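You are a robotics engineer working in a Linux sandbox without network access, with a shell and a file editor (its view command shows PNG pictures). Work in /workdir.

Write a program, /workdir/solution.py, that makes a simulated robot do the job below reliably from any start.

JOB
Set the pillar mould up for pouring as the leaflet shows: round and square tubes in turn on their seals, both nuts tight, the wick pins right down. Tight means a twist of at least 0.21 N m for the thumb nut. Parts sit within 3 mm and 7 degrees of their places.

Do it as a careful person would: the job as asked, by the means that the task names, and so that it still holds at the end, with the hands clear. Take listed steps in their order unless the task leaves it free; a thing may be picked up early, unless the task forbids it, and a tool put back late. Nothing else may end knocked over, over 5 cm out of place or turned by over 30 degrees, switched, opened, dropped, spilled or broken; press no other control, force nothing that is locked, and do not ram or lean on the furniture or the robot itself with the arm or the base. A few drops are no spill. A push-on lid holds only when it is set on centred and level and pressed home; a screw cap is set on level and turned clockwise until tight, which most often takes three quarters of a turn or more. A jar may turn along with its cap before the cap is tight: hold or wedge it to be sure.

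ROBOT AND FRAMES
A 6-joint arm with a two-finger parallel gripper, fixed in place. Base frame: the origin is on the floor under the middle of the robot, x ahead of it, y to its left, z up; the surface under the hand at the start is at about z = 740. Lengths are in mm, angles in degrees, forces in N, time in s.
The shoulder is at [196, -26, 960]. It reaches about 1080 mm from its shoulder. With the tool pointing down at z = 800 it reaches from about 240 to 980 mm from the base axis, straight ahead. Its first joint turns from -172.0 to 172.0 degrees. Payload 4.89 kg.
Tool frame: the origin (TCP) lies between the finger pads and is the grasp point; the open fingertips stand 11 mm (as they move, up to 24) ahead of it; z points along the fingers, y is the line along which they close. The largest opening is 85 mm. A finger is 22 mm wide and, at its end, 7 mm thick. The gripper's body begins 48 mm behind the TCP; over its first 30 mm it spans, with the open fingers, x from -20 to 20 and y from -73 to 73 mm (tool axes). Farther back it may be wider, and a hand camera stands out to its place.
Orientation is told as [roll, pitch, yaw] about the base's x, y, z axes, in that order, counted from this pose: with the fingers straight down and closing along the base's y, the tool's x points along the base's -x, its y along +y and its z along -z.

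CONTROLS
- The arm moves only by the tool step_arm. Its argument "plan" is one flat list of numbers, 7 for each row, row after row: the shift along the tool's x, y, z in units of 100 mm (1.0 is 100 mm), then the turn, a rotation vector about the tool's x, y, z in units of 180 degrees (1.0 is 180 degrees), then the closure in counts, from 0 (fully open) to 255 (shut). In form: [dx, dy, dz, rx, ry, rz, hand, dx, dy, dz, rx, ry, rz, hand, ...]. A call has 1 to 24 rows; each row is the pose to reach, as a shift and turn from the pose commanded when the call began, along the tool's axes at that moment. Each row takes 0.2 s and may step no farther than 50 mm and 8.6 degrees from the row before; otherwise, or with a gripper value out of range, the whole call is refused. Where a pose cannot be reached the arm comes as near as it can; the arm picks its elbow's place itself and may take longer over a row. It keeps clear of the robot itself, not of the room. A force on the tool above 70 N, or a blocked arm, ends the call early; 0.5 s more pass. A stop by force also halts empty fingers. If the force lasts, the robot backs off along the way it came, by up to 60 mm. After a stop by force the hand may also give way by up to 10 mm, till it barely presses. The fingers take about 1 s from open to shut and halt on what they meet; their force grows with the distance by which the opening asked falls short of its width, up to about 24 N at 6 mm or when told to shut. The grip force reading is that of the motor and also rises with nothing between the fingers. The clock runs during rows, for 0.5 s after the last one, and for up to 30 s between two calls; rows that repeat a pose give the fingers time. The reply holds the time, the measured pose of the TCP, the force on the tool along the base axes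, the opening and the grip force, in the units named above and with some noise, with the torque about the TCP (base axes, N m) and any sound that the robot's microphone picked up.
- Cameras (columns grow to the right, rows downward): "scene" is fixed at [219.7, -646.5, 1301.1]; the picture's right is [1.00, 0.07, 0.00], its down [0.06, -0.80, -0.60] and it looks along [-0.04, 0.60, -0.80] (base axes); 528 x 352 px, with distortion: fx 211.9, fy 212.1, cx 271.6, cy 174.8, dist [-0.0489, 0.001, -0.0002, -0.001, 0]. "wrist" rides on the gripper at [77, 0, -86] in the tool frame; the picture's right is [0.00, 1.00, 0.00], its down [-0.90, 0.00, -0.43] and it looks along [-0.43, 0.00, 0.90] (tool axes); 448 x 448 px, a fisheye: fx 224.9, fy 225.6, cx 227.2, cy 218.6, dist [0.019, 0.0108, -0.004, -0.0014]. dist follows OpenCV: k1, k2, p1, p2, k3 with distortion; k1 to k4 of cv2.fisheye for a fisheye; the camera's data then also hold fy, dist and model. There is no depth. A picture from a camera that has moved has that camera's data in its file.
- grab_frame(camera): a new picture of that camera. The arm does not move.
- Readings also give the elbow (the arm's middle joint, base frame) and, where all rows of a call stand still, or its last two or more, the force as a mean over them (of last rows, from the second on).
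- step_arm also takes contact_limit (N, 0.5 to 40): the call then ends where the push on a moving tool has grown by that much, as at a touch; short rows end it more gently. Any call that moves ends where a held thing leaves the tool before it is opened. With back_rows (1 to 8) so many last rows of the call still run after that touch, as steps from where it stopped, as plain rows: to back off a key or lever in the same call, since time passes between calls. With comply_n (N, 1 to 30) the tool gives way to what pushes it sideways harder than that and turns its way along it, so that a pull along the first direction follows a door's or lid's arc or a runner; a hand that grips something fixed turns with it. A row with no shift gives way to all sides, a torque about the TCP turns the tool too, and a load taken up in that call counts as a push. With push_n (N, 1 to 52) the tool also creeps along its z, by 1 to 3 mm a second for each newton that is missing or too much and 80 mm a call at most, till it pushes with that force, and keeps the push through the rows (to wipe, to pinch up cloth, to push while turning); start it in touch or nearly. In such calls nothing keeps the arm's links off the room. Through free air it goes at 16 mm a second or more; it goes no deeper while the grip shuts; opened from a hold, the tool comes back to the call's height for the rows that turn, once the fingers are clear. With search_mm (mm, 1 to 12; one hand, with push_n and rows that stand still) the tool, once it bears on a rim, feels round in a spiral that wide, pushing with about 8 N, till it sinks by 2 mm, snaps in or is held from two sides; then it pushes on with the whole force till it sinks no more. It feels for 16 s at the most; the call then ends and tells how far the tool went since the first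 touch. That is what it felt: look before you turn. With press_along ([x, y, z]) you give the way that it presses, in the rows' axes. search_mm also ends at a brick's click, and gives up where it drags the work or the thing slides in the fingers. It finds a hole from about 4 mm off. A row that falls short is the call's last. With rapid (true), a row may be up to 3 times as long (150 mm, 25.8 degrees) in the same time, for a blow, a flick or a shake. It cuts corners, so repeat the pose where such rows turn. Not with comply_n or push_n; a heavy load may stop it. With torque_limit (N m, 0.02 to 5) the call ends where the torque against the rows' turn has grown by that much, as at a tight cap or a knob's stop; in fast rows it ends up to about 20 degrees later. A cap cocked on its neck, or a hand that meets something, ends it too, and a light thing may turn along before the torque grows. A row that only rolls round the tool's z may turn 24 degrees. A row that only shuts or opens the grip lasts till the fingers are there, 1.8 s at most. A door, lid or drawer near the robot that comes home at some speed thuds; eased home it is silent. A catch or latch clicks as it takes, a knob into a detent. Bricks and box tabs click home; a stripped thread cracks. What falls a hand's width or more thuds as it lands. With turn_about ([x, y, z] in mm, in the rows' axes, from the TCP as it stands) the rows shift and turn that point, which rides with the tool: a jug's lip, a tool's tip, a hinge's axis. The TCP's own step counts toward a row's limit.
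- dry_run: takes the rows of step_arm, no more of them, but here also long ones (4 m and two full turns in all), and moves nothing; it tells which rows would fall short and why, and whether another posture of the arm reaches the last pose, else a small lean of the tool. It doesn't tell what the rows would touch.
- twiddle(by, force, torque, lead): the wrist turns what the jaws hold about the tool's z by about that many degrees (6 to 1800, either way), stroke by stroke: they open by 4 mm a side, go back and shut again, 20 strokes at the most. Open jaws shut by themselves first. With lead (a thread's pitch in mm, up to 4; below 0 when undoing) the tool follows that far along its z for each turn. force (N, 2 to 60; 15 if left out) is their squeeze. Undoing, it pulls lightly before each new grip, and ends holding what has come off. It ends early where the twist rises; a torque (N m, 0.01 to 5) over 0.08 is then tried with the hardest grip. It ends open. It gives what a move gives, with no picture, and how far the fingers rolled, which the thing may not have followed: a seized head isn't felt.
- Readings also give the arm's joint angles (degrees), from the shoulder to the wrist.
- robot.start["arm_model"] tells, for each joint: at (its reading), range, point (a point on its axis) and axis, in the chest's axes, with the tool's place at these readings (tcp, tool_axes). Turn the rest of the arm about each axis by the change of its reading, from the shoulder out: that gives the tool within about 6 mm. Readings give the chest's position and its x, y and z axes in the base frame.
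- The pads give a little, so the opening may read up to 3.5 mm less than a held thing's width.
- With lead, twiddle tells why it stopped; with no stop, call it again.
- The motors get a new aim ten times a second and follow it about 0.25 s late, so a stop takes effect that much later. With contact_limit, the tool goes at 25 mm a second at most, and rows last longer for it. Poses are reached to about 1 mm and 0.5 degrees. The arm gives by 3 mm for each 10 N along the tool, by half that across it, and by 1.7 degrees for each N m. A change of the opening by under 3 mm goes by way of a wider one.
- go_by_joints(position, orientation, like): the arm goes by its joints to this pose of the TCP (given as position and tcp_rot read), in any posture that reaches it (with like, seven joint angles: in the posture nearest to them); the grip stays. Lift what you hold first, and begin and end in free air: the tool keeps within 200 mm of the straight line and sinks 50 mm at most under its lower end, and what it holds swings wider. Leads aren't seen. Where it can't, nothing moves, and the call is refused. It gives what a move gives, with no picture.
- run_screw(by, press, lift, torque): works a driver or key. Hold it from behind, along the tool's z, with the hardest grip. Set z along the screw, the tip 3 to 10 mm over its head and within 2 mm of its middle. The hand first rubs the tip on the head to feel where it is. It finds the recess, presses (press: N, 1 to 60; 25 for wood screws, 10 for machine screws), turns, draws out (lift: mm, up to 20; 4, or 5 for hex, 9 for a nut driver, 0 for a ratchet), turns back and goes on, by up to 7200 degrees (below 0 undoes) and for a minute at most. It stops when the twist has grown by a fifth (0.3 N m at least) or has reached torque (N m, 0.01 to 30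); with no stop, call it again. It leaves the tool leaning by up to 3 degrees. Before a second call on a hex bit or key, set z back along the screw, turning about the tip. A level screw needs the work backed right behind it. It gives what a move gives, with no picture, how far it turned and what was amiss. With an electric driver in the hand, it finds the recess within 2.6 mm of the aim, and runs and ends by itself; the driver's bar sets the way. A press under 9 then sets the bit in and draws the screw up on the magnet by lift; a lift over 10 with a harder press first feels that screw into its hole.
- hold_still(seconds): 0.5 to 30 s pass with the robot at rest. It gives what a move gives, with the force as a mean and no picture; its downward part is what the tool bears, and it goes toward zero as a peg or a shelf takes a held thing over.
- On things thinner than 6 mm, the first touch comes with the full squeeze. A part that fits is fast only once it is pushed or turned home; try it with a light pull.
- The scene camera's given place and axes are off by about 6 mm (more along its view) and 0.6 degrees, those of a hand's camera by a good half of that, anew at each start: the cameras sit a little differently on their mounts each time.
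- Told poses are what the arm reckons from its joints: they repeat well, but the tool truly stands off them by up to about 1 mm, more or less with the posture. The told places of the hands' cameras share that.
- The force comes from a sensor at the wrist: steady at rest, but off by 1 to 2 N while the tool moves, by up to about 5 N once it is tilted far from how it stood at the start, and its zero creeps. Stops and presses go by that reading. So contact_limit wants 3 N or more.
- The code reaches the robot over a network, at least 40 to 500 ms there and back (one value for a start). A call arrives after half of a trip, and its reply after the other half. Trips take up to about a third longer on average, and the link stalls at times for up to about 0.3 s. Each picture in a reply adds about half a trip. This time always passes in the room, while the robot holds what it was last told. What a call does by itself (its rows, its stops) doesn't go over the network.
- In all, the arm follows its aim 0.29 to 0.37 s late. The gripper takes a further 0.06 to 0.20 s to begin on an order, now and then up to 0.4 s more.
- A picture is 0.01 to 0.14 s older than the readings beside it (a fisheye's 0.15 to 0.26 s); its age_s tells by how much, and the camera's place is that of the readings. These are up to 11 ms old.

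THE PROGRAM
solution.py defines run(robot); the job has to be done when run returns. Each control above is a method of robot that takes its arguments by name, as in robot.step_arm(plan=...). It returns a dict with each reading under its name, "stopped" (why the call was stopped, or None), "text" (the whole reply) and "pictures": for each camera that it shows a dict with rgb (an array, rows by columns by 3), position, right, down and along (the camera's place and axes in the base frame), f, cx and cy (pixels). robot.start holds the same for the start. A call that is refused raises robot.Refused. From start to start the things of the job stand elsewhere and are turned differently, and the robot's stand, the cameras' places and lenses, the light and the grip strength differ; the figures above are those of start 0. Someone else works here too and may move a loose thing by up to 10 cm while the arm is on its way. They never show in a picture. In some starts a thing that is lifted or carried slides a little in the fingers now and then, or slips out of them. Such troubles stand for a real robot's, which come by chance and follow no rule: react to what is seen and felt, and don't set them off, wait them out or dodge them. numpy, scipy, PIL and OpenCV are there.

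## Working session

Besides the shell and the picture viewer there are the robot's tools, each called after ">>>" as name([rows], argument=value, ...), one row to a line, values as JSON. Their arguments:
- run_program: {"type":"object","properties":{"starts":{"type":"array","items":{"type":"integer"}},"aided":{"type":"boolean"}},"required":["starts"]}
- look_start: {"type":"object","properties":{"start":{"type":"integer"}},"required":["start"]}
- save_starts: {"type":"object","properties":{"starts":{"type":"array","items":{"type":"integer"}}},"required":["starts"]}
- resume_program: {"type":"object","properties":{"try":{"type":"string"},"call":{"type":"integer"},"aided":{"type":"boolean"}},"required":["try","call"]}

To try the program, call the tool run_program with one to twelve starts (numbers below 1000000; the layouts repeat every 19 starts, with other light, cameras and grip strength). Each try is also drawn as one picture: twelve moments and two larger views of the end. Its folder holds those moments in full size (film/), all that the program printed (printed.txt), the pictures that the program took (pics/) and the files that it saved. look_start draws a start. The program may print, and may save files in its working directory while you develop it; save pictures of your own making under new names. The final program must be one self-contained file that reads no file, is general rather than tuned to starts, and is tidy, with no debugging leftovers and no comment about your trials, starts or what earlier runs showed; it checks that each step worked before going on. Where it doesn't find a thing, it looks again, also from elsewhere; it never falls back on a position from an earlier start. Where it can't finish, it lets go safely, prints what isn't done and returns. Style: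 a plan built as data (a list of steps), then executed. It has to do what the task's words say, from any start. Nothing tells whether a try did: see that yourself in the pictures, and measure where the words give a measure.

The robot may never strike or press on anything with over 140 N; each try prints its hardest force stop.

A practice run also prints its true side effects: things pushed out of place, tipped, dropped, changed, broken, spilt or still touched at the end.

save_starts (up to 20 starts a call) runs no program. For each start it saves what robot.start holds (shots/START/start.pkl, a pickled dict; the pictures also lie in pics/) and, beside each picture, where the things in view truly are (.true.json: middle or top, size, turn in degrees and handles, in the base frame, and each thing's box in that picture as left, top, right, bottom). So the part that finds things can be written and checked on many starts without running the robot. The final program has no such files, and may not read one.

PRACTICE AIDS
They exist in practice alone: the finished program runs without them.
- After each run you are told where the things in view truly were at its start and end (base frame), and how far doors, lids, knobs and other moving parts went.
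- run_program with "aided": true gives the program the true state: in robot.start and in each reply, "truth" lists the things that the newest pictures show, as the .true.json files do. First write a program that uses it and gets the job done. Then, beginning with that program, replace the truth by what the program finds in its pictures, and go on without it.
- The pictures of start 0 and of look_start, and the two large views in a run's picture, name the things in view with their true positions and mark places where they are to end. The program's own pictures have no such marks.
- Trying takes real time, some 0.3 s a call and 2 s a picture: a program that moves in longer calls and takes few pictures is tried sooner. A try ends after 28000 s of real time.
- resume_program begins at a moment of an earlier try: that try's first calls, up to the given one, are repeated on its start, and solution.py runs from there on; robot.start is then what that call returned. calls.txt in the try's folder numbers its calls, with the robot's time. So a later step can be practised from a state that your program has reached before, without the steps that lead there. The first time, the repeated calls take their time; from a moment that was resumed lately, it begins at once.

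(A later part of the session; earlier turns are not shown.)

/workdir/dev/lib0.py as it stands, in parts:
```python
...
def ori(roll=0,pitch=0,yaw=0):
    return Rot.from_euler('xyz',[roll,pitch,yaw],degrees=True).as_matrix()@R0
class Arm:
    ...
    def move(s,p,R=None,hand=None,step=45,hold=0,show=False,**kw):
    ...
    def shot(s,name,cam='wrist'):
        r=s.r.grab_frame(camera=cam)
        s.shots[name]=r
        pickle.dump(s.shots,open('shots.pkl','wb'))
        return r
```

>>> run_program(starts=[1], aided=true)

```text
start 1: the program ran to its end; ended at 24 s after 21 calls; force stops 0; side effects: none; picture: runs/003_start1/film.png
truly, at the start (base frame, mm): mould base middle [658.0, -412.0, 800.0], turned -139.0 degrees; round mould seal middle [734.0, -139.0, 750.0], turned -27.0 degrees; round mould tube middle [795.0, -1.0, 772.0], turned 177.0 degrees; wick pin middle [397.0, -591.0, 799.0], turned -134.0 degrees; square mould seal middle [697.0, -227.0, 750.0], turned -8.0 degrees; square mould tube middle [814.0, -191.0, 772.0], turned -136.0 degrees; wick pin middle [427.0, -622.0, 799.0], turned -134.0 degrees; round mould seal middle [612.0, -310.0, 750.0], turned 61.0 degrees; round mould tube middle [884.0, -116.0, 772.0], turned 142.0 degrees; wick pin middle [462.0, -654.0, 799.0], turned -134.0 degrees; square mould seal middle [404.0, -421.0, 750.0], turned -164.0 degrees; square mould tube middle [954.0, -211.0, 772.0], turned -86.0 degrees; wick pin middle [492.0, -685.0, 799.0], turned -134.0 degrees; round mould seal middle [540.0, -268.0, 750.0], turned -116.0 degrees; round mould tube middle [867.0, -270.0, 772.0], turned -130.0 degrees; wick pin middle [525.0, -715.0, 799.0], turned -134.0 degrees
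truly, at the end (base frame, mm): mould base middle [658.0, -412.0, 800.0], turned -139.0 degrees; round mould seal middle [734.0, -139.0, 750.0], turned -27.0 degrees; round mould tube middle [795.0, -1.0, 772.0], turned 177.0 degrees; wick pin middle [397.0, -591.0, 799.0], turned -134.0 degrees; square mould seal middle [697.0, -227.0, 750.0], turned -8.0 degrees; square mould tube middle [814.0, -191.0, 772.0], turned -136.0 degrees; wick pin middle [427.0, -622.0, 799.0], turned -134.0 degrees; round mould seal middle [612.0, -310.0, 750.0], turned 61.0 degrees; round mould tube middle [884.0, -116.0, 772.0], turned 142.0 degrees; wick pin middle [462.0, -654.0, 799.0], turned -134.0 degrees; square mould seal middle [404.0, -421.0, 750.0], turned -164.0 degrees; square mould tube middle [954.0, -211.0, 772.0], turned -86.0 degrees; wick pin middle [492.0, -685.0, 799.0], turned -134.0 degrees; round mould seal middle [540.0, -268.0, 750.0], turned -116.0 degrees; round mould tube middle [867.0, -270.0, 772.0], turned -130.0 degrees; wick pin middle [525.0, -715.0, 799.0], turned -134.0 degrees
 0, 'foot_top_z': [740.0, 805.0]}, {'name': 'wick pin', 'centre': [525.0, -715.0, 799.0], 'size': [14.0, 14.0, 105.0], 'yaw': -134.0, 'tilt': 1, 'foot_top_z': [746.0, 852.0]}]
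[{'name': 'mould base', 'centre': [658.0, -412.0, 800.0], 'size': [340.0, 70.0, 120.0], 'yaw': -139.0, 'tilt': 0, 'foot_top_z': [740.0, 860.0]}, {'name': 'round mould seal', 'centre': [734.0, -139.0, 750.0], 'size': [46.0, 46.0, 21.0], 'yaw': -27.0, 'tilt': 0, 'foot_top_z': [740.0, 761.0]}, {'name': 'round mould tube', 'centre': [795.0, -1.0, 772.0], 'size': [42.0, 42.0, 65.0], 'yaw': 177.0, 'tilt': 0, 'foot_top_z': [740.0, 805.0]}, {'name': 'wick pin', 'centre': [397.0, -591.0, 799.0], 'size': [14.0, 14.0, 105.0], 'yaw': -134.0, 'tilt': 1, 'foot_top_z': [746.0, 852.0]}, {'name': 'square mould seal', 'centre': [697.0, -227.0, 750.0], 'size': [46.0, 46.0, 21.0], 'yaw': -8.0, 'tilt': 0, 'foot_top_z': [740.0, 761.0]}, {'name': 'square mould tube', 'centre': [814.0, -191.0, 772.0], 'size': [42.0, 42.0, 65.0], 'yaw': -136.0, 'tilt': 0, 'foot_top_z': [740.0, 805.0]}, {'name': 'wick pin', 'centre': [427.0, -622.0, 799.0], 'size': [14.0, 14.0, 105.0], 'yaw': -134.0, 'tilt': 1, 'foot_top_z': [746.0, 852.0]}, {'name': 'round mould seal', 'centre': [612.0, -310.0, 750.0], 'size': [46.0, 46.0, 21.0], 'yaw': 61.0, 'tilt': 0, 'foot_top_z': [740.0, 761.0]}, {'name': 'round mould tube', 'centre': [884.0, -116.0, 772.0], 'size': [42.0, 42.0, 65.0], 'yaw': 142.0, 'tilt': 0, 'foot_top_z': [740.0, 805.0]}, {'name': 'wick pin', 'centre': [462.0, -654.0, 799.0], 'size': [14.0, 14.0, 105.0], 'yaw': -134.0, 'tilt': 1, 'foot_top_z': [746.0, 852.0]}, {'name': 'square mould seal', 'centre': [404.0, -421.0, 750.0], 'size': [46.0, 46.0, 21.0], 'yaw': -164.0, 'tilt': 0, 'foot_top_z': [740.0, 761.0]}, {'name': 'square mould tube', 'centre': [954.0, -211.0, 772.0], 'size': [42.0, 42.0, 65.0], 'yaw': -86.0, 'tilt': 0, 'foot_top_z': [740.0, 805.0]}, {'name': 'wick pin', 'centre': [492.0, -685.0, 799.0],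 'size': [14.0, 14.0, 105.0], 'yaw': -134.0, 'tilt': 1, 'foot_top_z': [746.0, 852.0]}, {'name': 'round mould seal', 'centre': [540.0, -268.0, 750.0], 'size': [46.0, 46.0, 21.0], 'yaw': -116.0, 'tilt': 0, 'foot_top_z': [740.0, 761.0]}, {'name': 'round mould tube', 'centre': [867.0, -270.0, 772.0], 'size': [42.0, 42.0, 65.0], 'yaw': -130.0, 'tilt': 0, 'foot_top_z': [740.0, 805.0]}, {'name': 'wick pin', 'centre': [525.0, -715.0, 799.0], 'size': [14.0, 14.0, 105.0], 'yaw': -134.0, 'tilt': 1, 'foot_top_z': [746.0, 852.0]}]
```

```bash
cd /workdir; ls -R runs/003_start1 | head -80; cut -c1-600 runs/003_start1/printed.txt | head -50; cat runs/003_start1/calls.txt | cut -c1-200
cat > dev/show.py <<'EOF'
import sys,pickle,cv2,numpy as np
d=pickle.load(open(sys.argv[1]+'/shots.pkl','rb'))
names=sys.argv[3:] or list(d)
k=float(sys.argv[2])
ims=[]
for n in names:
    p=list(d[n]['pictures'].values())[0]
    im=cv2.resize(p['rgb'][:,:,::-1],(int(448*k),int(448*k)),interpolation=cv2.INTER_CUBIC)
    cv2.putText(im,n,(5,25),0,1,(0,0,255),2); ims.append(im)
c=max(1,int(1800//(448*k)))
while len(ims)%c and len(ims)>c: ims.append(ims[0]*0)
cv2.imwrite('/workdir/v/a.png',np.vstack([np.hstack(ims[i:i+c]) for i in range(0,len(ims),c)]))
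EOF
python3 dev/show.py runs/003_start1 2 over leaf leaf2 leaf3
```

```text
runs/003_start1:
calls.txt
film
film.png
pics
printed.txt
shots.pkl
solution.py

runs/003_start1/film:
00_0s.png
01_0s.png
02_6s.png
03_6s.png
04_12s.png
05_12s.png
06_12s.png
07_12s.png
08_19s.png
09_19s.png
10_24s.png
11_24s.png

runs/003_start1/pics:
000_scene.json
000_scene.png
000_wrist.json
000_wrist.png
002_wrist.json
002_wrist.png
004_wrist.json
004_wrist.png
007_wrist.json
007_wrist.png
009_wrist.json
009_wrist.png
011_wrist.json
011_wrist.png
014_wrist.json
014_wrist.png
015_scene.json
015_scene.png
017_wrist.json
017_wrist.png
021_wrist.json
021_wrist.png
024_wrist.json
024_wrist.png
['Refused', 'start']
[{'name': 'mould base', 'centre': [658.0, -412.0, 800.0], 'size': [340.0, 70.0, 120.0], 'yaw': -139.0, 'tilt': 0, 'foot_top_z': [740.0, 860.0]}, {'name': 'round mould seal', 'centre': [734.0, -139.0, 750.0], 'size': [46.0, 46.0, 21.0], 'yaw': -27.0, 'tilt': 0, 'foot_top_z': [740.0, 761.0]}, {'name': 'round mould tube', 'centre': [795.0, -1.0, 772.0], 'size': [42.0, 42.0, 65.0], 'yaw': 177.0, 'tilt': 0, 'foot_top_z': [740.0, 805.0]}, {'name': 'wick pin', 'centre': [397.0, -591.0, 799.0], 'size': [14.0, 14.0, 105.0], 'yaw': -134.0, 'tilt': 1, 'foot_top_z': [746.0, 852.0]}, {'name': 'square mould
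time_s: 2.1
position: [658.4, -411.8, 1049.7]
tcp_rot: [0.1, 0.1, -49.0]
wrist_force: [-0.3, 0.0, 0.0]
ft_torque: [-0.02, -0.03, 0.0]
finger_gap: 85.2
grasp_force: 0.0
joint angles: [-45.2, 31.6, 0.0, 62.7, 94.3, 89.9, 3.8]
elbow: [222.0, -153.0, 1322.0]
joints allow a turn about the tool's z of: [170.0, -170.0]
chest position: [0.1, 0.1, 960.0]
chest axes: [[1.0, 0.0, -0.0001], [0.0, 1.0, 0.0001], [0.0001, -0.0001, 1.0]]
dict_keys(['stopped', 'text', 'time_s', 'position', 'tcp_rot', 'wrist_force', 'ft_torque', 'finger_gap', 'grasp_force', 'joint angles', 'elbow', "joints allow a turn about the tool's z of", 'chest position', 'chest axes', 'truth', 'pictures']) dict_keys([])
taken dict_keys(['stopped', 'text', 'taken', 'truth', 'pictures'])
[{'name': 'mould base', 'centre': [658.0, -412.0, 800.0], 'size': [340.0, 70.0, 120.0], 'yaw': -139.0, 'tilt': 0, 'foot_top_z': [740.0, 860.0]}, {'name': 'round mould seal', 'centre': [734.0, -139.0, 750.0], 'size': [46.0, 46.0, 21.0], 'yaw': -27.0, 'tilt': 0, 'foot_top_z': [740.0, 761.0]}, {'name': 'round mould tube', 'centre': [795.0, -1.0, 772.0], 'size': [42.0, 42.0, 65.0], 'yaw': 177.0, 'tilt': 0, 'foot_top_z': [740.0, 805.0]}, {'name': 'wick pin', 'centre': [397.0, -591.0, 799.0], 'size': [14.0, 14.0, 105.0], 'yaw': -134.0, 'tilt': 1, 'foot_top_z': [746.0, 852.0]}, {'name': 'square mould
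[{'name': 'mould base', 'centre': [658.0, -412.0, 800.0], 'size': [340.0, 70.0, 120.0], 'yaw': -139.0, 'tilt': 0, 'foot_top_z': [740.0, 860.0]}, {'name': 'round mould seal', 'centre': [734.0, -139.0, 750.0], 'size': [46.0, 46.0, 21.0], 'yaw': -27.0, 'tilt': 0, 'foot_top_z': [740.0, 761.0]}, {'name': 'round mould tube', 'centre': [795.0, -1.0, 772.0], 'size': [42.0, 42.0, 65.0], 'yaw': 177.0, 'tilt': 0, 'foot_top_z': [740.0, 805.0]}, {'name': 'wick pin', 'centre': [397.0, -591.0, 799.0], 'size': [14.0, 14.0, 105.0], 'yaw': -134.0, 'tilt': 1, 'foot_top_z': [746.0, 852.0]}, {'name': 'square mould
[{'name': 'mould base', 'centre': [658.0, -412.0, 800.0], 'size': [340.0, 70.0, 120.0], 'yaw': -139.0, 'tilt': 0, 'foot_top_z': [740.0, 860.0]}, {'name': 'round mould seal', 'centre': [734.0, -139.0, 750.0], 'size': [46.0, 46.0, 21.0], 'yaw': -27.0, 'tilt': 0, 'foot_top_z': [740.0, 761.0]}, {'name': 'round mould tube', 'centre': [795.0, -1.0, 772.0], 'size': [42.0, 42.0, 65.0], 'yaw': 177.0, 'tilt': 0, 'foot_top_z': [740.0, 805.0]}, {'name': 'wick pin', 'centre': [397.0, -591.0, 799.0], 'size': [14.0, 14.0, 105.0], 'yaw': -134.0, 'tilt': 1, 'foot_top_z': [746.0, 852.0]}, {'name': 'square mould
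[{'name': 'mould base', 'centre': [658.0, -412.0, 800.0], 'size': [340.0, 70.0, 120.0], 'yaw': -139.0, 'tilt': 0, 'foot_top_z': [740.0, 860.0]}, {'name': 'round mould seal', 'centre': [734.0, -139.0, 750.0], 'size': [46.0, 46.0, 21.0], 'yaw': -27.0, 'tilt': 0, 'foot_top_z': [740.0, 761.0]}, {'name': 'round mould tube', 'centre': [795.0, -1.0, 772.0], 'size': [42.0, 42.0, 65.0], 'yaw': 177.0, 'tilt': 0, 'foot_top_z': [740.0, 805.0]}, {'name': 'wick pin', 'centre': [397.0, -591.0, 799.0], 'size': [14.0, 14.0, 105.0], 'yaw': -134.0, 'tilt': 1, 'foot_top_z': [746.0, 852.0]}, {'name': 'square mould
[{'name': 'mould base', 'centre': [658.0, -412.0, 800.0], 'size': [340.0, 70.0, 120.0], 'yaw': -139.0, 'tilt': 0, 'foot_top_z': [740.0, 860.0]}, {'name': 'round mould seal', 'centre': [734.0, -139.0, 750.0], 'size': [46.0, 46.0, 21.0], 'yaw': -27.0, 'tilt': 0, 'foot_top_z': [740.0, 761.0]}, {'name': 'round mould tube', 'centre': [795.0, -1.0, 772.0], 'size': [42.0, 42.0, 65.0], 'yaw': 177.0, 'tilt': 0, 'foot_top_z': [740.0, 805.0]}, {'name': 'wick pin', 'centre': [397.0, -591.0, 799.0], 'size': [14.0, 14.0, 105.0], 'yaw': -134.0, 'tilt': 1, 'foot_top_z': [746.0, 852.0]}, {'name': 'square mould
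[{'name': 'mould base', 'centre': [658.0, -412.0, 800.0], 'size': [340.0, 70.0, 120.0], 'yaw': -139.0, 'tilt': 0, 'foot_top_z': [740.0, 860.0]}, {'name': 'round mould seal', 'centre': [734.0, -139.0, 750.0], 'size': [46.0, 46.0, 21.0], 'yaw': -27.0, 'tilt': 0, 'foot_top_z': [740.0, 761.0]}, {'name': 'round mould tube', 'centre': [795.0, -1.0, 772.0], 'size': [42.0, 42.0, 65.0], 'yaw': 177.0, 'tilt': 0, 'foot_top_z': [740.0, 805.0]}, {'name': 'wick pin', 'centre': [397.0, -591.0, 799.0], 'size': [14.0, 14.0, 105.0], 'yaw': -134.0, 'tilt': 1, 'foot_top_z': [746.0, 852.0]}, {'name': 'square mould
[{'name': 'mould base', 'centre': [658.0, -412.0, 800.0], 'size': [340.0, 70.0, 120.0], 'yaw': -139.0, 'tilt': 0, 'foot_top_z': [740.0, 860.0]}, {'name': 'round mould seal', 'centre': [734.0, -139.0, 750.0], 'size': [46.0, 46.0, 21.0], 'yaw': -27.0, 'tilt': 0, 'foot_top_z': [740.0, 761.0]}, {'name': 'round mould tube', 'centre': [795.0, -1.0, 772.0], 'size': [42.0, 42.0, 65.0], 'yaw': 177.0, 'tilt': 0, 'foot_top_z': [740.0, 805.0]}, {'name': 'wick pin', 'centre': [397.0, -591.0, 799.0], 'size': [14.0, 14.0, 105.0], 'yaw': -134.0, 'tilt': 1, 'foot_top_z': [746.0, 852.0]}, {'name': 'square mould
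1 2.1 s step_arm
2 2.3 s grab_frame
3 4.2 s step_arm
4 4.3 s grab_frame
5 5.6 s step_arm
6 5.7 s grab_frame
7 7.4 s step_arm
8 7.5 s grab_frame
9 9.5 s step_arm
10 9.7 s grab_frame
11 11.8 s step_arm
12 12.0 s grab_frame
13 12.2 s grab_frame
14 14.1 s step_arm
15 14.2 s grab_frame
16 15.7 s step_arm
17 18.7 s step_arm
18 18.9 s grab_frame
19 22.3 s step_arm
20 23.5 s step_arm
21 23.7 s grab_frame
```

View /workdir/v/a.png

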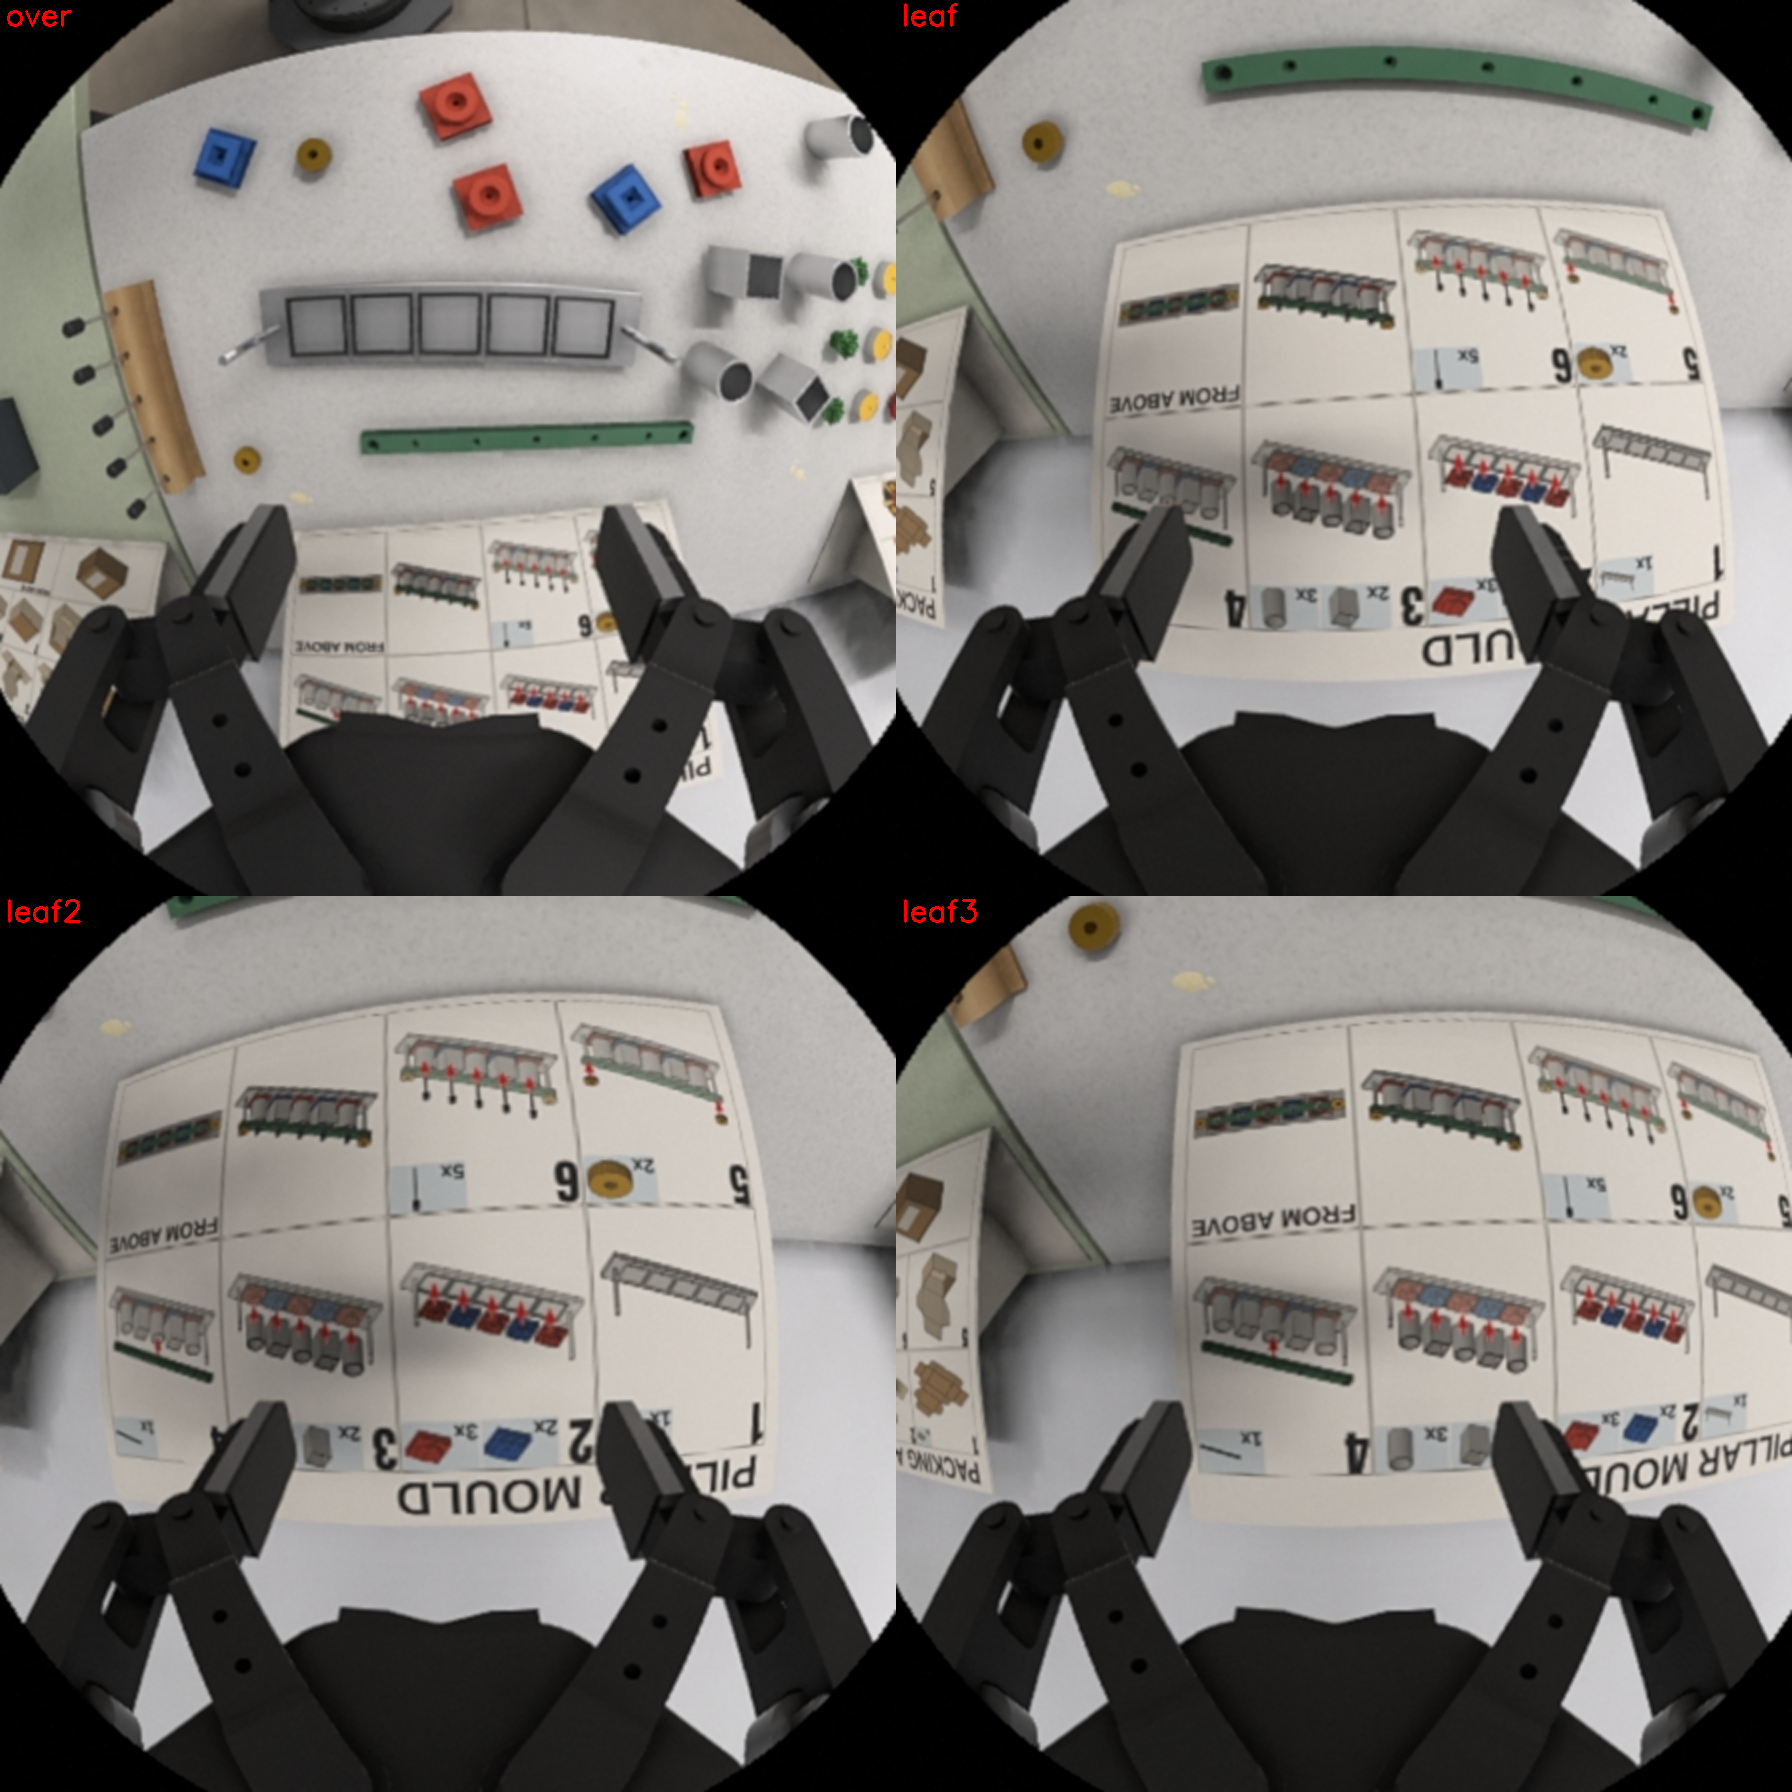

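```bash
cd /workdir; python3 dev/show.py runs/003_start1 1.33 base seal seal2 pins tubes sc
```

```text
(no output)
```

View /workdir/v/a.png

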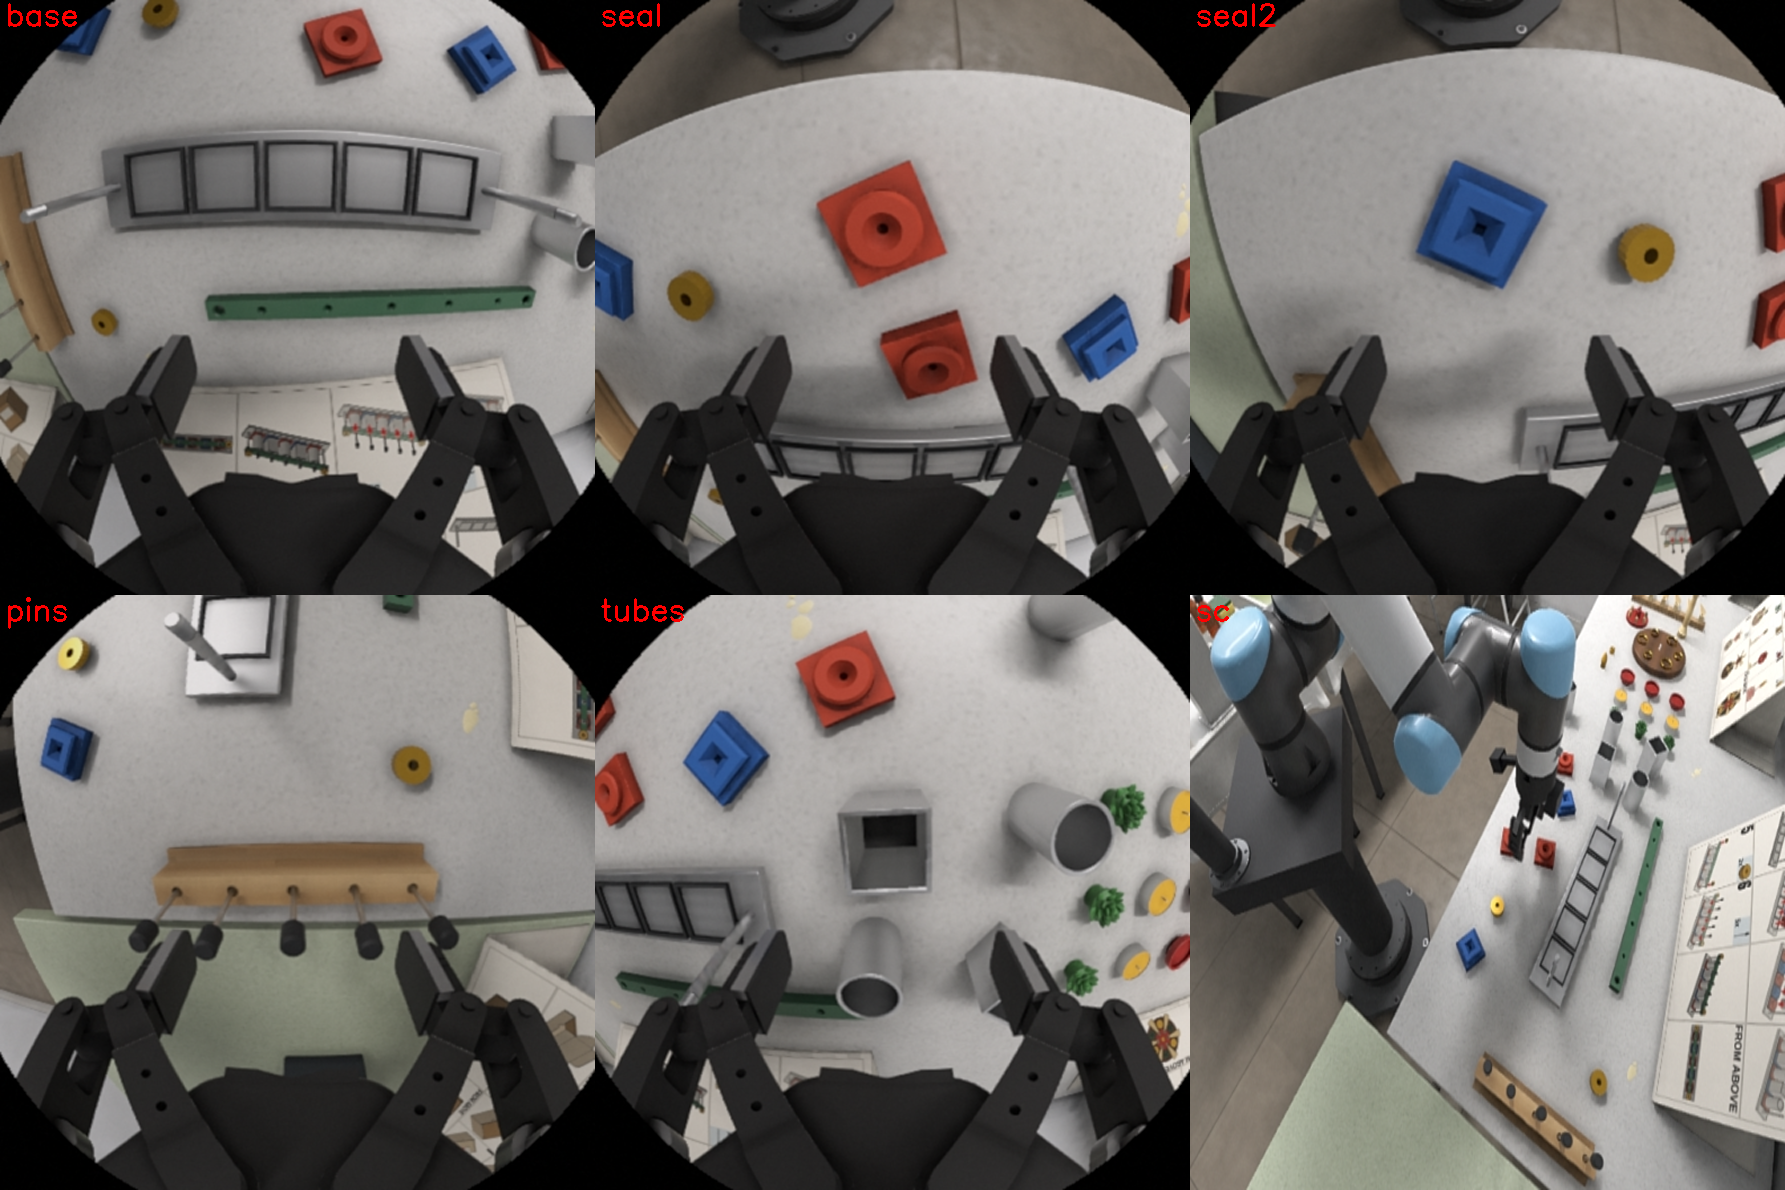

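View /workdir/runs/003_start1/film.png

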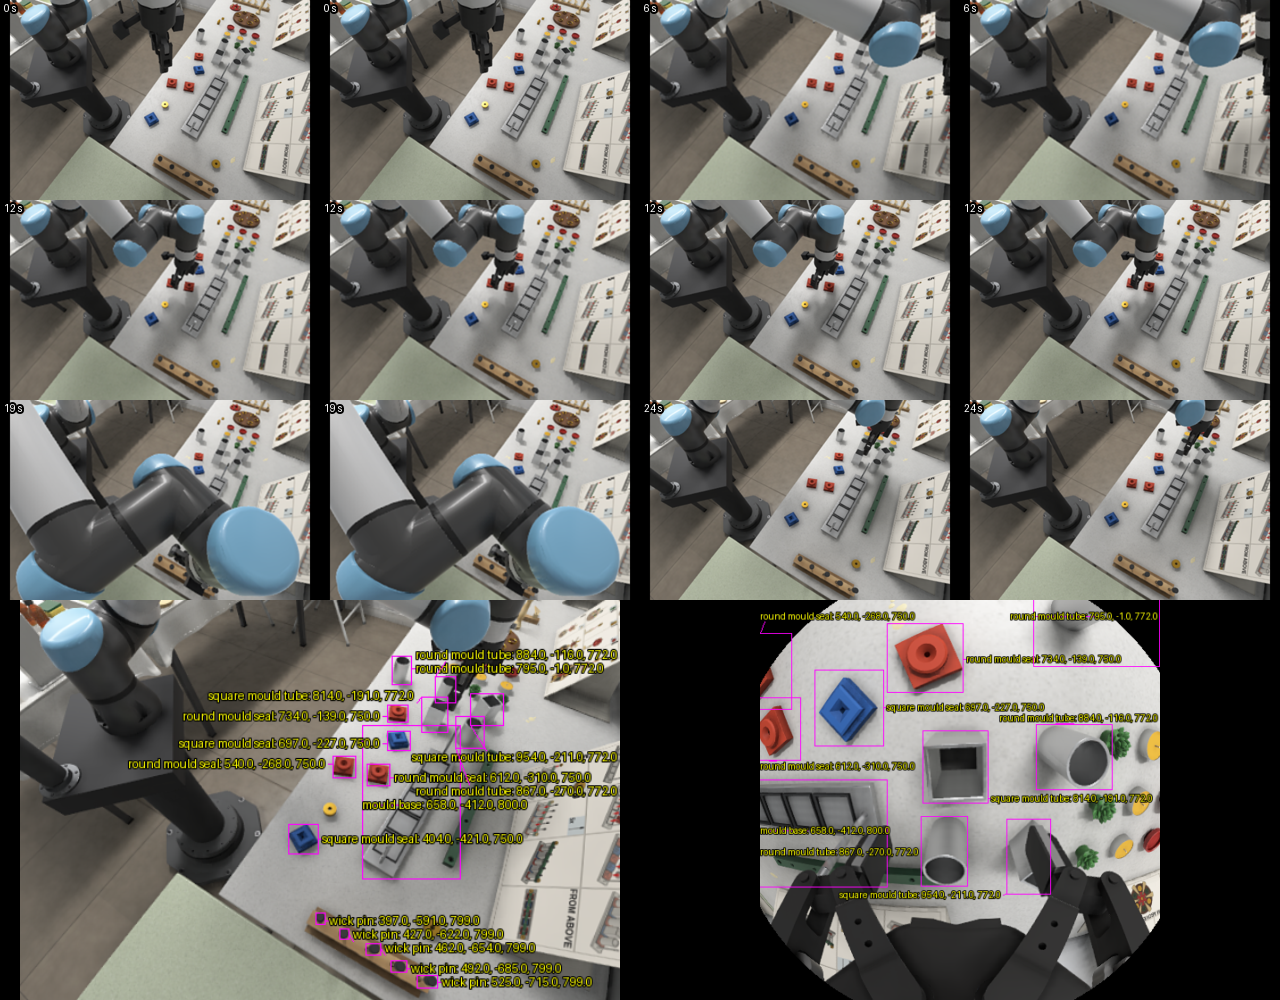

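```bash
cd /workdir; cat dev/lib0.py > solution.py; cat >> solution.py <<'EOF'
CAM=np.array([77,0,-86.])
def run(robot):
    a=Arm(robot)
    Z=np.array([0,0,1.])
    B=np.array([658,-412,0.]); u=np.array([np.cos(np.radians(41)),np.sin(np.radians(41)),0]); v=np.array([u[1],-u[0],0])
    def view(name,t,yaw,z,ahead,pitch=0):
        R=ori(pitch=pitch,yaw=yaw); f=np.array([np.cos(np.radians(yaw)),np.sin(np.radians(yaw)),0])
        c=np.array([t[0],t[1],0])-ahead*f
        p=c-R@CAM; p[2]=z
        a.move(p,R,hold=1); r=a.shot(name); r['pose']=(a.p,a.R)
        print(name,np.round(p,1),a.last['position'],a.last['tcp_rot'],a.last['joint angles'],a.last['wrist_force'])
    for yaw in (-49,41,100,-139,-190):
        view(f'b{yaw}',B,yaw,890,40)
    view('bt1',B,-49,860,150,-25)
    view('bt2',B,-49,800,170,-45)
    view('bt3',B-150*u,-49,800,170,-45)
    view('bt4',B-150*u,-49,790,150,-60)
    a.move(a.p+100*Z)
    view('bs',B-155*u,-49,885,40)
    view('bs2',B-155*u,-49,885,0)
    view('bl',B,-49,885,40)
    view('bl2',B,-49,780,20)
    view('bl3',B,-49,780,90)
    bar=B+130*v+85*u
    view('bar',bar,-49,790,60)
    view('bar2',bar-130*u,-49,790,40)
    a.move(a.p+100*Z)
    view('n0',[404,-421],-49,890,100)
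    view('n1',np.array([404,-421,0])+40*u,-49,780,20)
    view('n2',np.array([404,-421,0])+40*u,-49,790,100)
    view('n3',np.array([404,-421,0])+40*u,-49,780,140,-45)
    view('s1',[540,-268],-49,780,140,-45)
    view('s2',[540,-268],-49,780,20)
    a.move(a.p+120*Z)
    view('p0',[462,-654],-135,900,20)
    view('p1',[462,-654],-135,880,130)
    view('p2',[462,-654],-135,810,110)
    a.move(a.p+120*Z)
    for h in (0,50,100,128,150,180,200,230,255):
        a.move(a.p,hand=h,hold=4); r=a.shot(f'h{h}'); r['pose']=(a.p,a.R); print(h,a.last['finger_gap'],a.last['grasp_force'])
    a.shot('sc','scene')
EOF
```

```text
(no output)
```

>>> run_program(starts=[1], aided=true)

```text
start 1: the program ran to its end; ended at 84 s after 73 calls; force stops 0; side effects: none; picture: runs/004_start1/film.png
truly, at the start (base frame, mm): mould base middle [658.0, -412.0, 800.0], turned -139.0 degrees; round mould seal middle [734.0, -139.0, 750.0], turned -27.0 degrees; round mould tube middle [795.0, -1.0, 772.0], turned 177.0 degrees; wick pin middle [397.0, -591.0, 799.0], turned -134.0 degrees; square mould seal middle [697.0, -227.0, 750.0], turned -8.0 degrees; square mould tube middle [814.0, -191.0, 772.0], turned -136.0 degrees; wick pin middle [427.0, -622.0, 799.0], turned -134.0 degrees; round mould seal middle [612.0, -310.0, 750.0], turned 61.0 degrees; round mould tube middle [884.0, -116.0, 772.0], turned 142.0 degrees; wick pin middle [462.0, -654.0, 799.0], turned -134.0 degrees; square mould seal middle [404.0, -421.0, 750.0], turned -164.0 degrees; square mould tube middle [954.0, -211.0, 772.0], turned -86.0 degrees; wick pin middle [492.0, -685.0, 799.0], turned -134.0 degrees; round mould seal middle [540.0, -268.0, 750.0], turned -116.0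 degrees; round mould tube middle [867.0, -270.0, 772.0], turned -130.0 degrees; wick pin middle [525.0, -715.0, 799.0], turned -134.0 degrees
truly, at the end (base frame, mm): mould base middle [658.0, -412.0, 800.0], turned -139.0 degrees; round mould tube middle [795.0, -1.0, 772.0], turned 177.0 degrees; wick pin middle [397.0, -591.0, 799.0], turned -134.0 degrees; square mould tube middle [814.0, -191.0, 772.0], turned -136.0 degrees; wick pin middle [427.0, -622.0, 799.0], turned -134.0 degrees; round mould seal middle [612.0, -310.0, 750.0], turned 61.0 degrees; round mould tube middle [884.0, -116.0, 772.0], turned 142.0 degrees; wick pin middle [462.0, -654.0, 799.0], turned -134.0 degrees; square mould seal middle [404.0, -421.0, 750.0], turned -164.0 degrees; square mould tube middle [954.0, -211.0, 772.0], turned -86.0 degrees; wick pin middle [492.0, -685.0, 799.0], turned -134.0 degrees; round mould seal middle [540.0, -268.0, 750.0], turned -116.0 degrees; round mould tube middle [867.0, -270.0, 772.0], turned -130.0 degrees; wick pin middle [525.0, -715.0, 799.0], turned -134.0 degrees; clamp bar middle [793.0, -442.0, 747.0], turned 43.0 degrees; thumb nut middle [475.0, -373.0, 747.0], turned -36.0 degrees
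204.6, 94.1, 3.9] [0.2, -1.2, 0.1]
bt3 [ 508.9 -469.1  800. ] [508.9, -470.7, 799.9] [0.1, -45.0, -49.1] [-61.6, 41.5, 0.0, 122.7, 208.5, 81.0, -9.0] [0.0, -1.4, 0.0]
bt4 [ 520.5 -482.5  790. ] [520.6, -481.6, 790.3] [0.1, -60.2, -48.9] [-62.2, 53.3, 0.0, 120.1, 232.9, 78.3, -6.7] [0.7, -2.1, -0.1]
bs [ 565.3 -541.6  885. ] [565.7, -542.2, 885.6] [0.0, 0.0, -49.0] [-57.4, 39.6, 0.0, 74.5, 114.1, 90.0, -8.5] [-0.5, 0.4, -0.1]
bs2 [ 591.5 -571.8  885. ] [591.3, -571.9, 884.2] [0.0, 0.0, -49.0] [-57.0, 45.0, 0.0, 65.0, 110.1, 90.0, -8.0] [-0.3, -0.8, 0.6]
bl [ 682.3 -439.9  885. ] [682.7, -439.6, 885.3] [-0.1, -0.1, -49.0] [-45.3, 42.4, 0.0, 69.6, 112.1, 90.1, 3.6] [0.0, -0.8, -0.5]
bl2 [ 695.4 -455.   780. ] [695.0, -454.9, 780.2] [0.0, -0.1, -49.0] [-45.5, 51.6, 0.0, 69.4, 121.1, 90.0, 3.5] [-0.2, -0.3, 0.0]
bl3 [ 649.5 -402.2  780. ] [649.7, -402.6, 780.2] [0.0, -0.2, -49.0] [-45.1, 43.8, 0.0, 84.8, 128.8, 90.0, 3.8] [-0.2, -0.5, 0.3]
bar [ 818.6 -467.2  790. ] [818.5, -467.3, 789.0] [-0.2, 0.2, -49.0] [-40.2, 69.3, 0.0, 32.3, 101.4, 90.2, 8.8] [0.1, -0.2, 0.1]
bar2 [ 733.6 -567.6  790. ] [733.1, -568.0, 789.0] [0.4, 0.4, -49.0] [-49.0, 67.1, 0.0, 36.8, 103.5, 89.6, 0.0] [0.4, -0.7, 0.0]
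n0 [ 388.9 -403.6  890. ] [390.2, -402.3, 889.7] [0.0, 0.0, -48.9] [-65.6, 12.9, 0.0, 115.3, 128.2, 90.0, -16.6] [0.4, -1.1, 0.4]
n1 [ 471.6 -437.8  780. ] [471.0, -438.3, 779.6] [-0.2, -0.2, -49.4] [-59.7, 32.6, 0.0, 106.6, 139.4, 90.1, -10.2] [-0.5, -0.4, 0.4]
n2 [ 419.1 -377.4  790. ] [419.1, -378.3, 790.0] [0.3, 0.0, -48.9] [-61.5, 23.9, 0.0, 119.9, 143.7, 89.7, -12.6] [0.0, -1.1, 1.0]
n3 [ 418.  -376.1  780. ] [418.2, -376.1, 780.3] [-0.2, -44.9, -48.9] [-67.6, 42.5, 0.0, 143.0, 228.9, 77.1, -13.5] [0.0, -1.2, -0.4]
s1 [ 523.8 -249.3  780. ] [523.7, -248.5, 780.3] [-0.2, -44.9, -48.8] [-39.9, 42.5, 0.0, 139.2, 226.2, 96.6, 6.4] [-0.1, -1.2, 0.0]
s2 [ 577.4 -311.   780. ] [577.3, -312.1, 780.0] [0.2, -0.2, -49.1] [-44.0, 32.8, 0.0, 106.1, 139.2, 89.8, 5.1] [0.1, -0.9, 0.2]
p0 [ 421.7 -694.3  900. ] [422.6, -694.6, 899.9] [-0.5, 0.0, -134.8] [-72.2, 45.0, 0.0, 62.6, 107.1, 90.2, 62.6] [-0.5, -0.8, 0.3]
p1 [ 499.5 -616.5  880. ] [499.8, -616.5, 880.1] [0.2, -0.2, -135.2] [-64.7, 41.9, 0.0, 71.3, 113.5, 90.1, 70.5] [-0.6, -0.7, 0.3]
p2 [ 485.3 -630.7  810. ] [485.4, -631.0, 809.4] [0.0, 0.2, -134.7] [-66.2, 47.0, 0.0, 73.3, 120.4, 89.8, 68.5] [-0.6, -0.5, 0.0]
0 85.2 0.0
50 68.4 0.1
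100 52.3 0.0
128 42.5 0.0
150 35.3 0.1
180 25.2 0.1
200 18.5 0.0
230 8.9 0.1
255 0.0 23.1
```

```bash
cd /workdir; head -8 runs/004_start1/printed.txt; python3 -c "
import pickle
d=pickle.load(open('runs/004_start1/shots.pkl','rb'))
seen={}
for k,r in d.items():
    for t in r['truth']: seen[(t['name'],tuple(t['centre']))]=t
for k,t in seen.items():
    if 'mould' not in k[0] and 'wick pin' != k[0]: print(t)
"; python3 dev/show.py runs/004_start1 1.33 bt2 bt4 bs2 bl2 bar bar2 n1 n3 s1
```

```text
b-49 [ 682.3 -439.9  890. ] [682.8, -439.4, 889.4] [-0.1, 0.2, -48.9] [-45.3, 42.3, 0.0, 69.0, 111.1, 90.1, 3.6] [-0.5, 0.2, 0.9]
b41 [ 685.9 -387.7  890. ] [685.5, -388.0, 890.5] [-0.1, 0.1, 40.9] [-42.3, 38.7, 0.0, 75.3, 114.1, 90.1, -83.2] [-0.3, 0.0, -0.2]
b100 [ 651.6 -375.6  890. ] [651.5, -375.6, 889.6] [-0.2, 0.0, 100.2] [-43.5, 34.2, 0.0, 83.1, 117.4, 89.9, -143.7] [-0.5, -0.4, 0.4]
b-139 [ 630.1 -436.3  890. ] [647.8, -390.2, 889.8] [0.2, 0.3, 130.8] [-44.4, 34.7, 0.0, 82.2, 117.2, 90.3, -175.3] [-0.6, 0.0, 0.5]
b-190 [ 621.6 -405.6  890. ] [647.8, -390.1, 889.8] [0.2, 0.3, 130.8] [-44.4, 34.7, 0.0, 82.2, 117.2, 90.3, -175.2] [-0.2, 0.1, 0.2]
bt1 [ 629.2 -378.9  860. ] [629.0, -378.4, 859.5] [0.0, -24.9, -49.0] [-44.2, 30.4, 0.0, 107.2, 162.4, 92.1, 4.4] [0.6, -0.8, 0.3]
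bt2 [ 622.1 -370.7  800. ] [622.0, -370.2, 800.5] [-0.3, -44.6, -48.8] [-43.3, 42.9, 0.0, 117.2, 204.6, 94.1, 3.9] [0.2, -1.2, 0.1]
bt3 [ 508.9 -469.1  800. ] [508.9, -470.7, 799.9] [0.1, -45.0, -49.1] [-61.6, 41.5, 0.0, 122.7, 208.5, 81.0, -9.0] [0.0, -1.4, 0.0]
{'name': 'clamp bar', 'centre': [793.0, -442.0, 747.0], 'size': [336.0, 20.0, 14.0], 'yaw': 43.0, 'tilt': 0, 'foot_top_z': [740.0, 754.0]}
{'name': 'thumb nut', 'centre': [475.0, -373.0, 747.0], 'size': [30.0, 30.0, 15.0], 'yaw': -36.0, 'tilt': 0, 'foot_top_z': [740.0, 755.0]}
```

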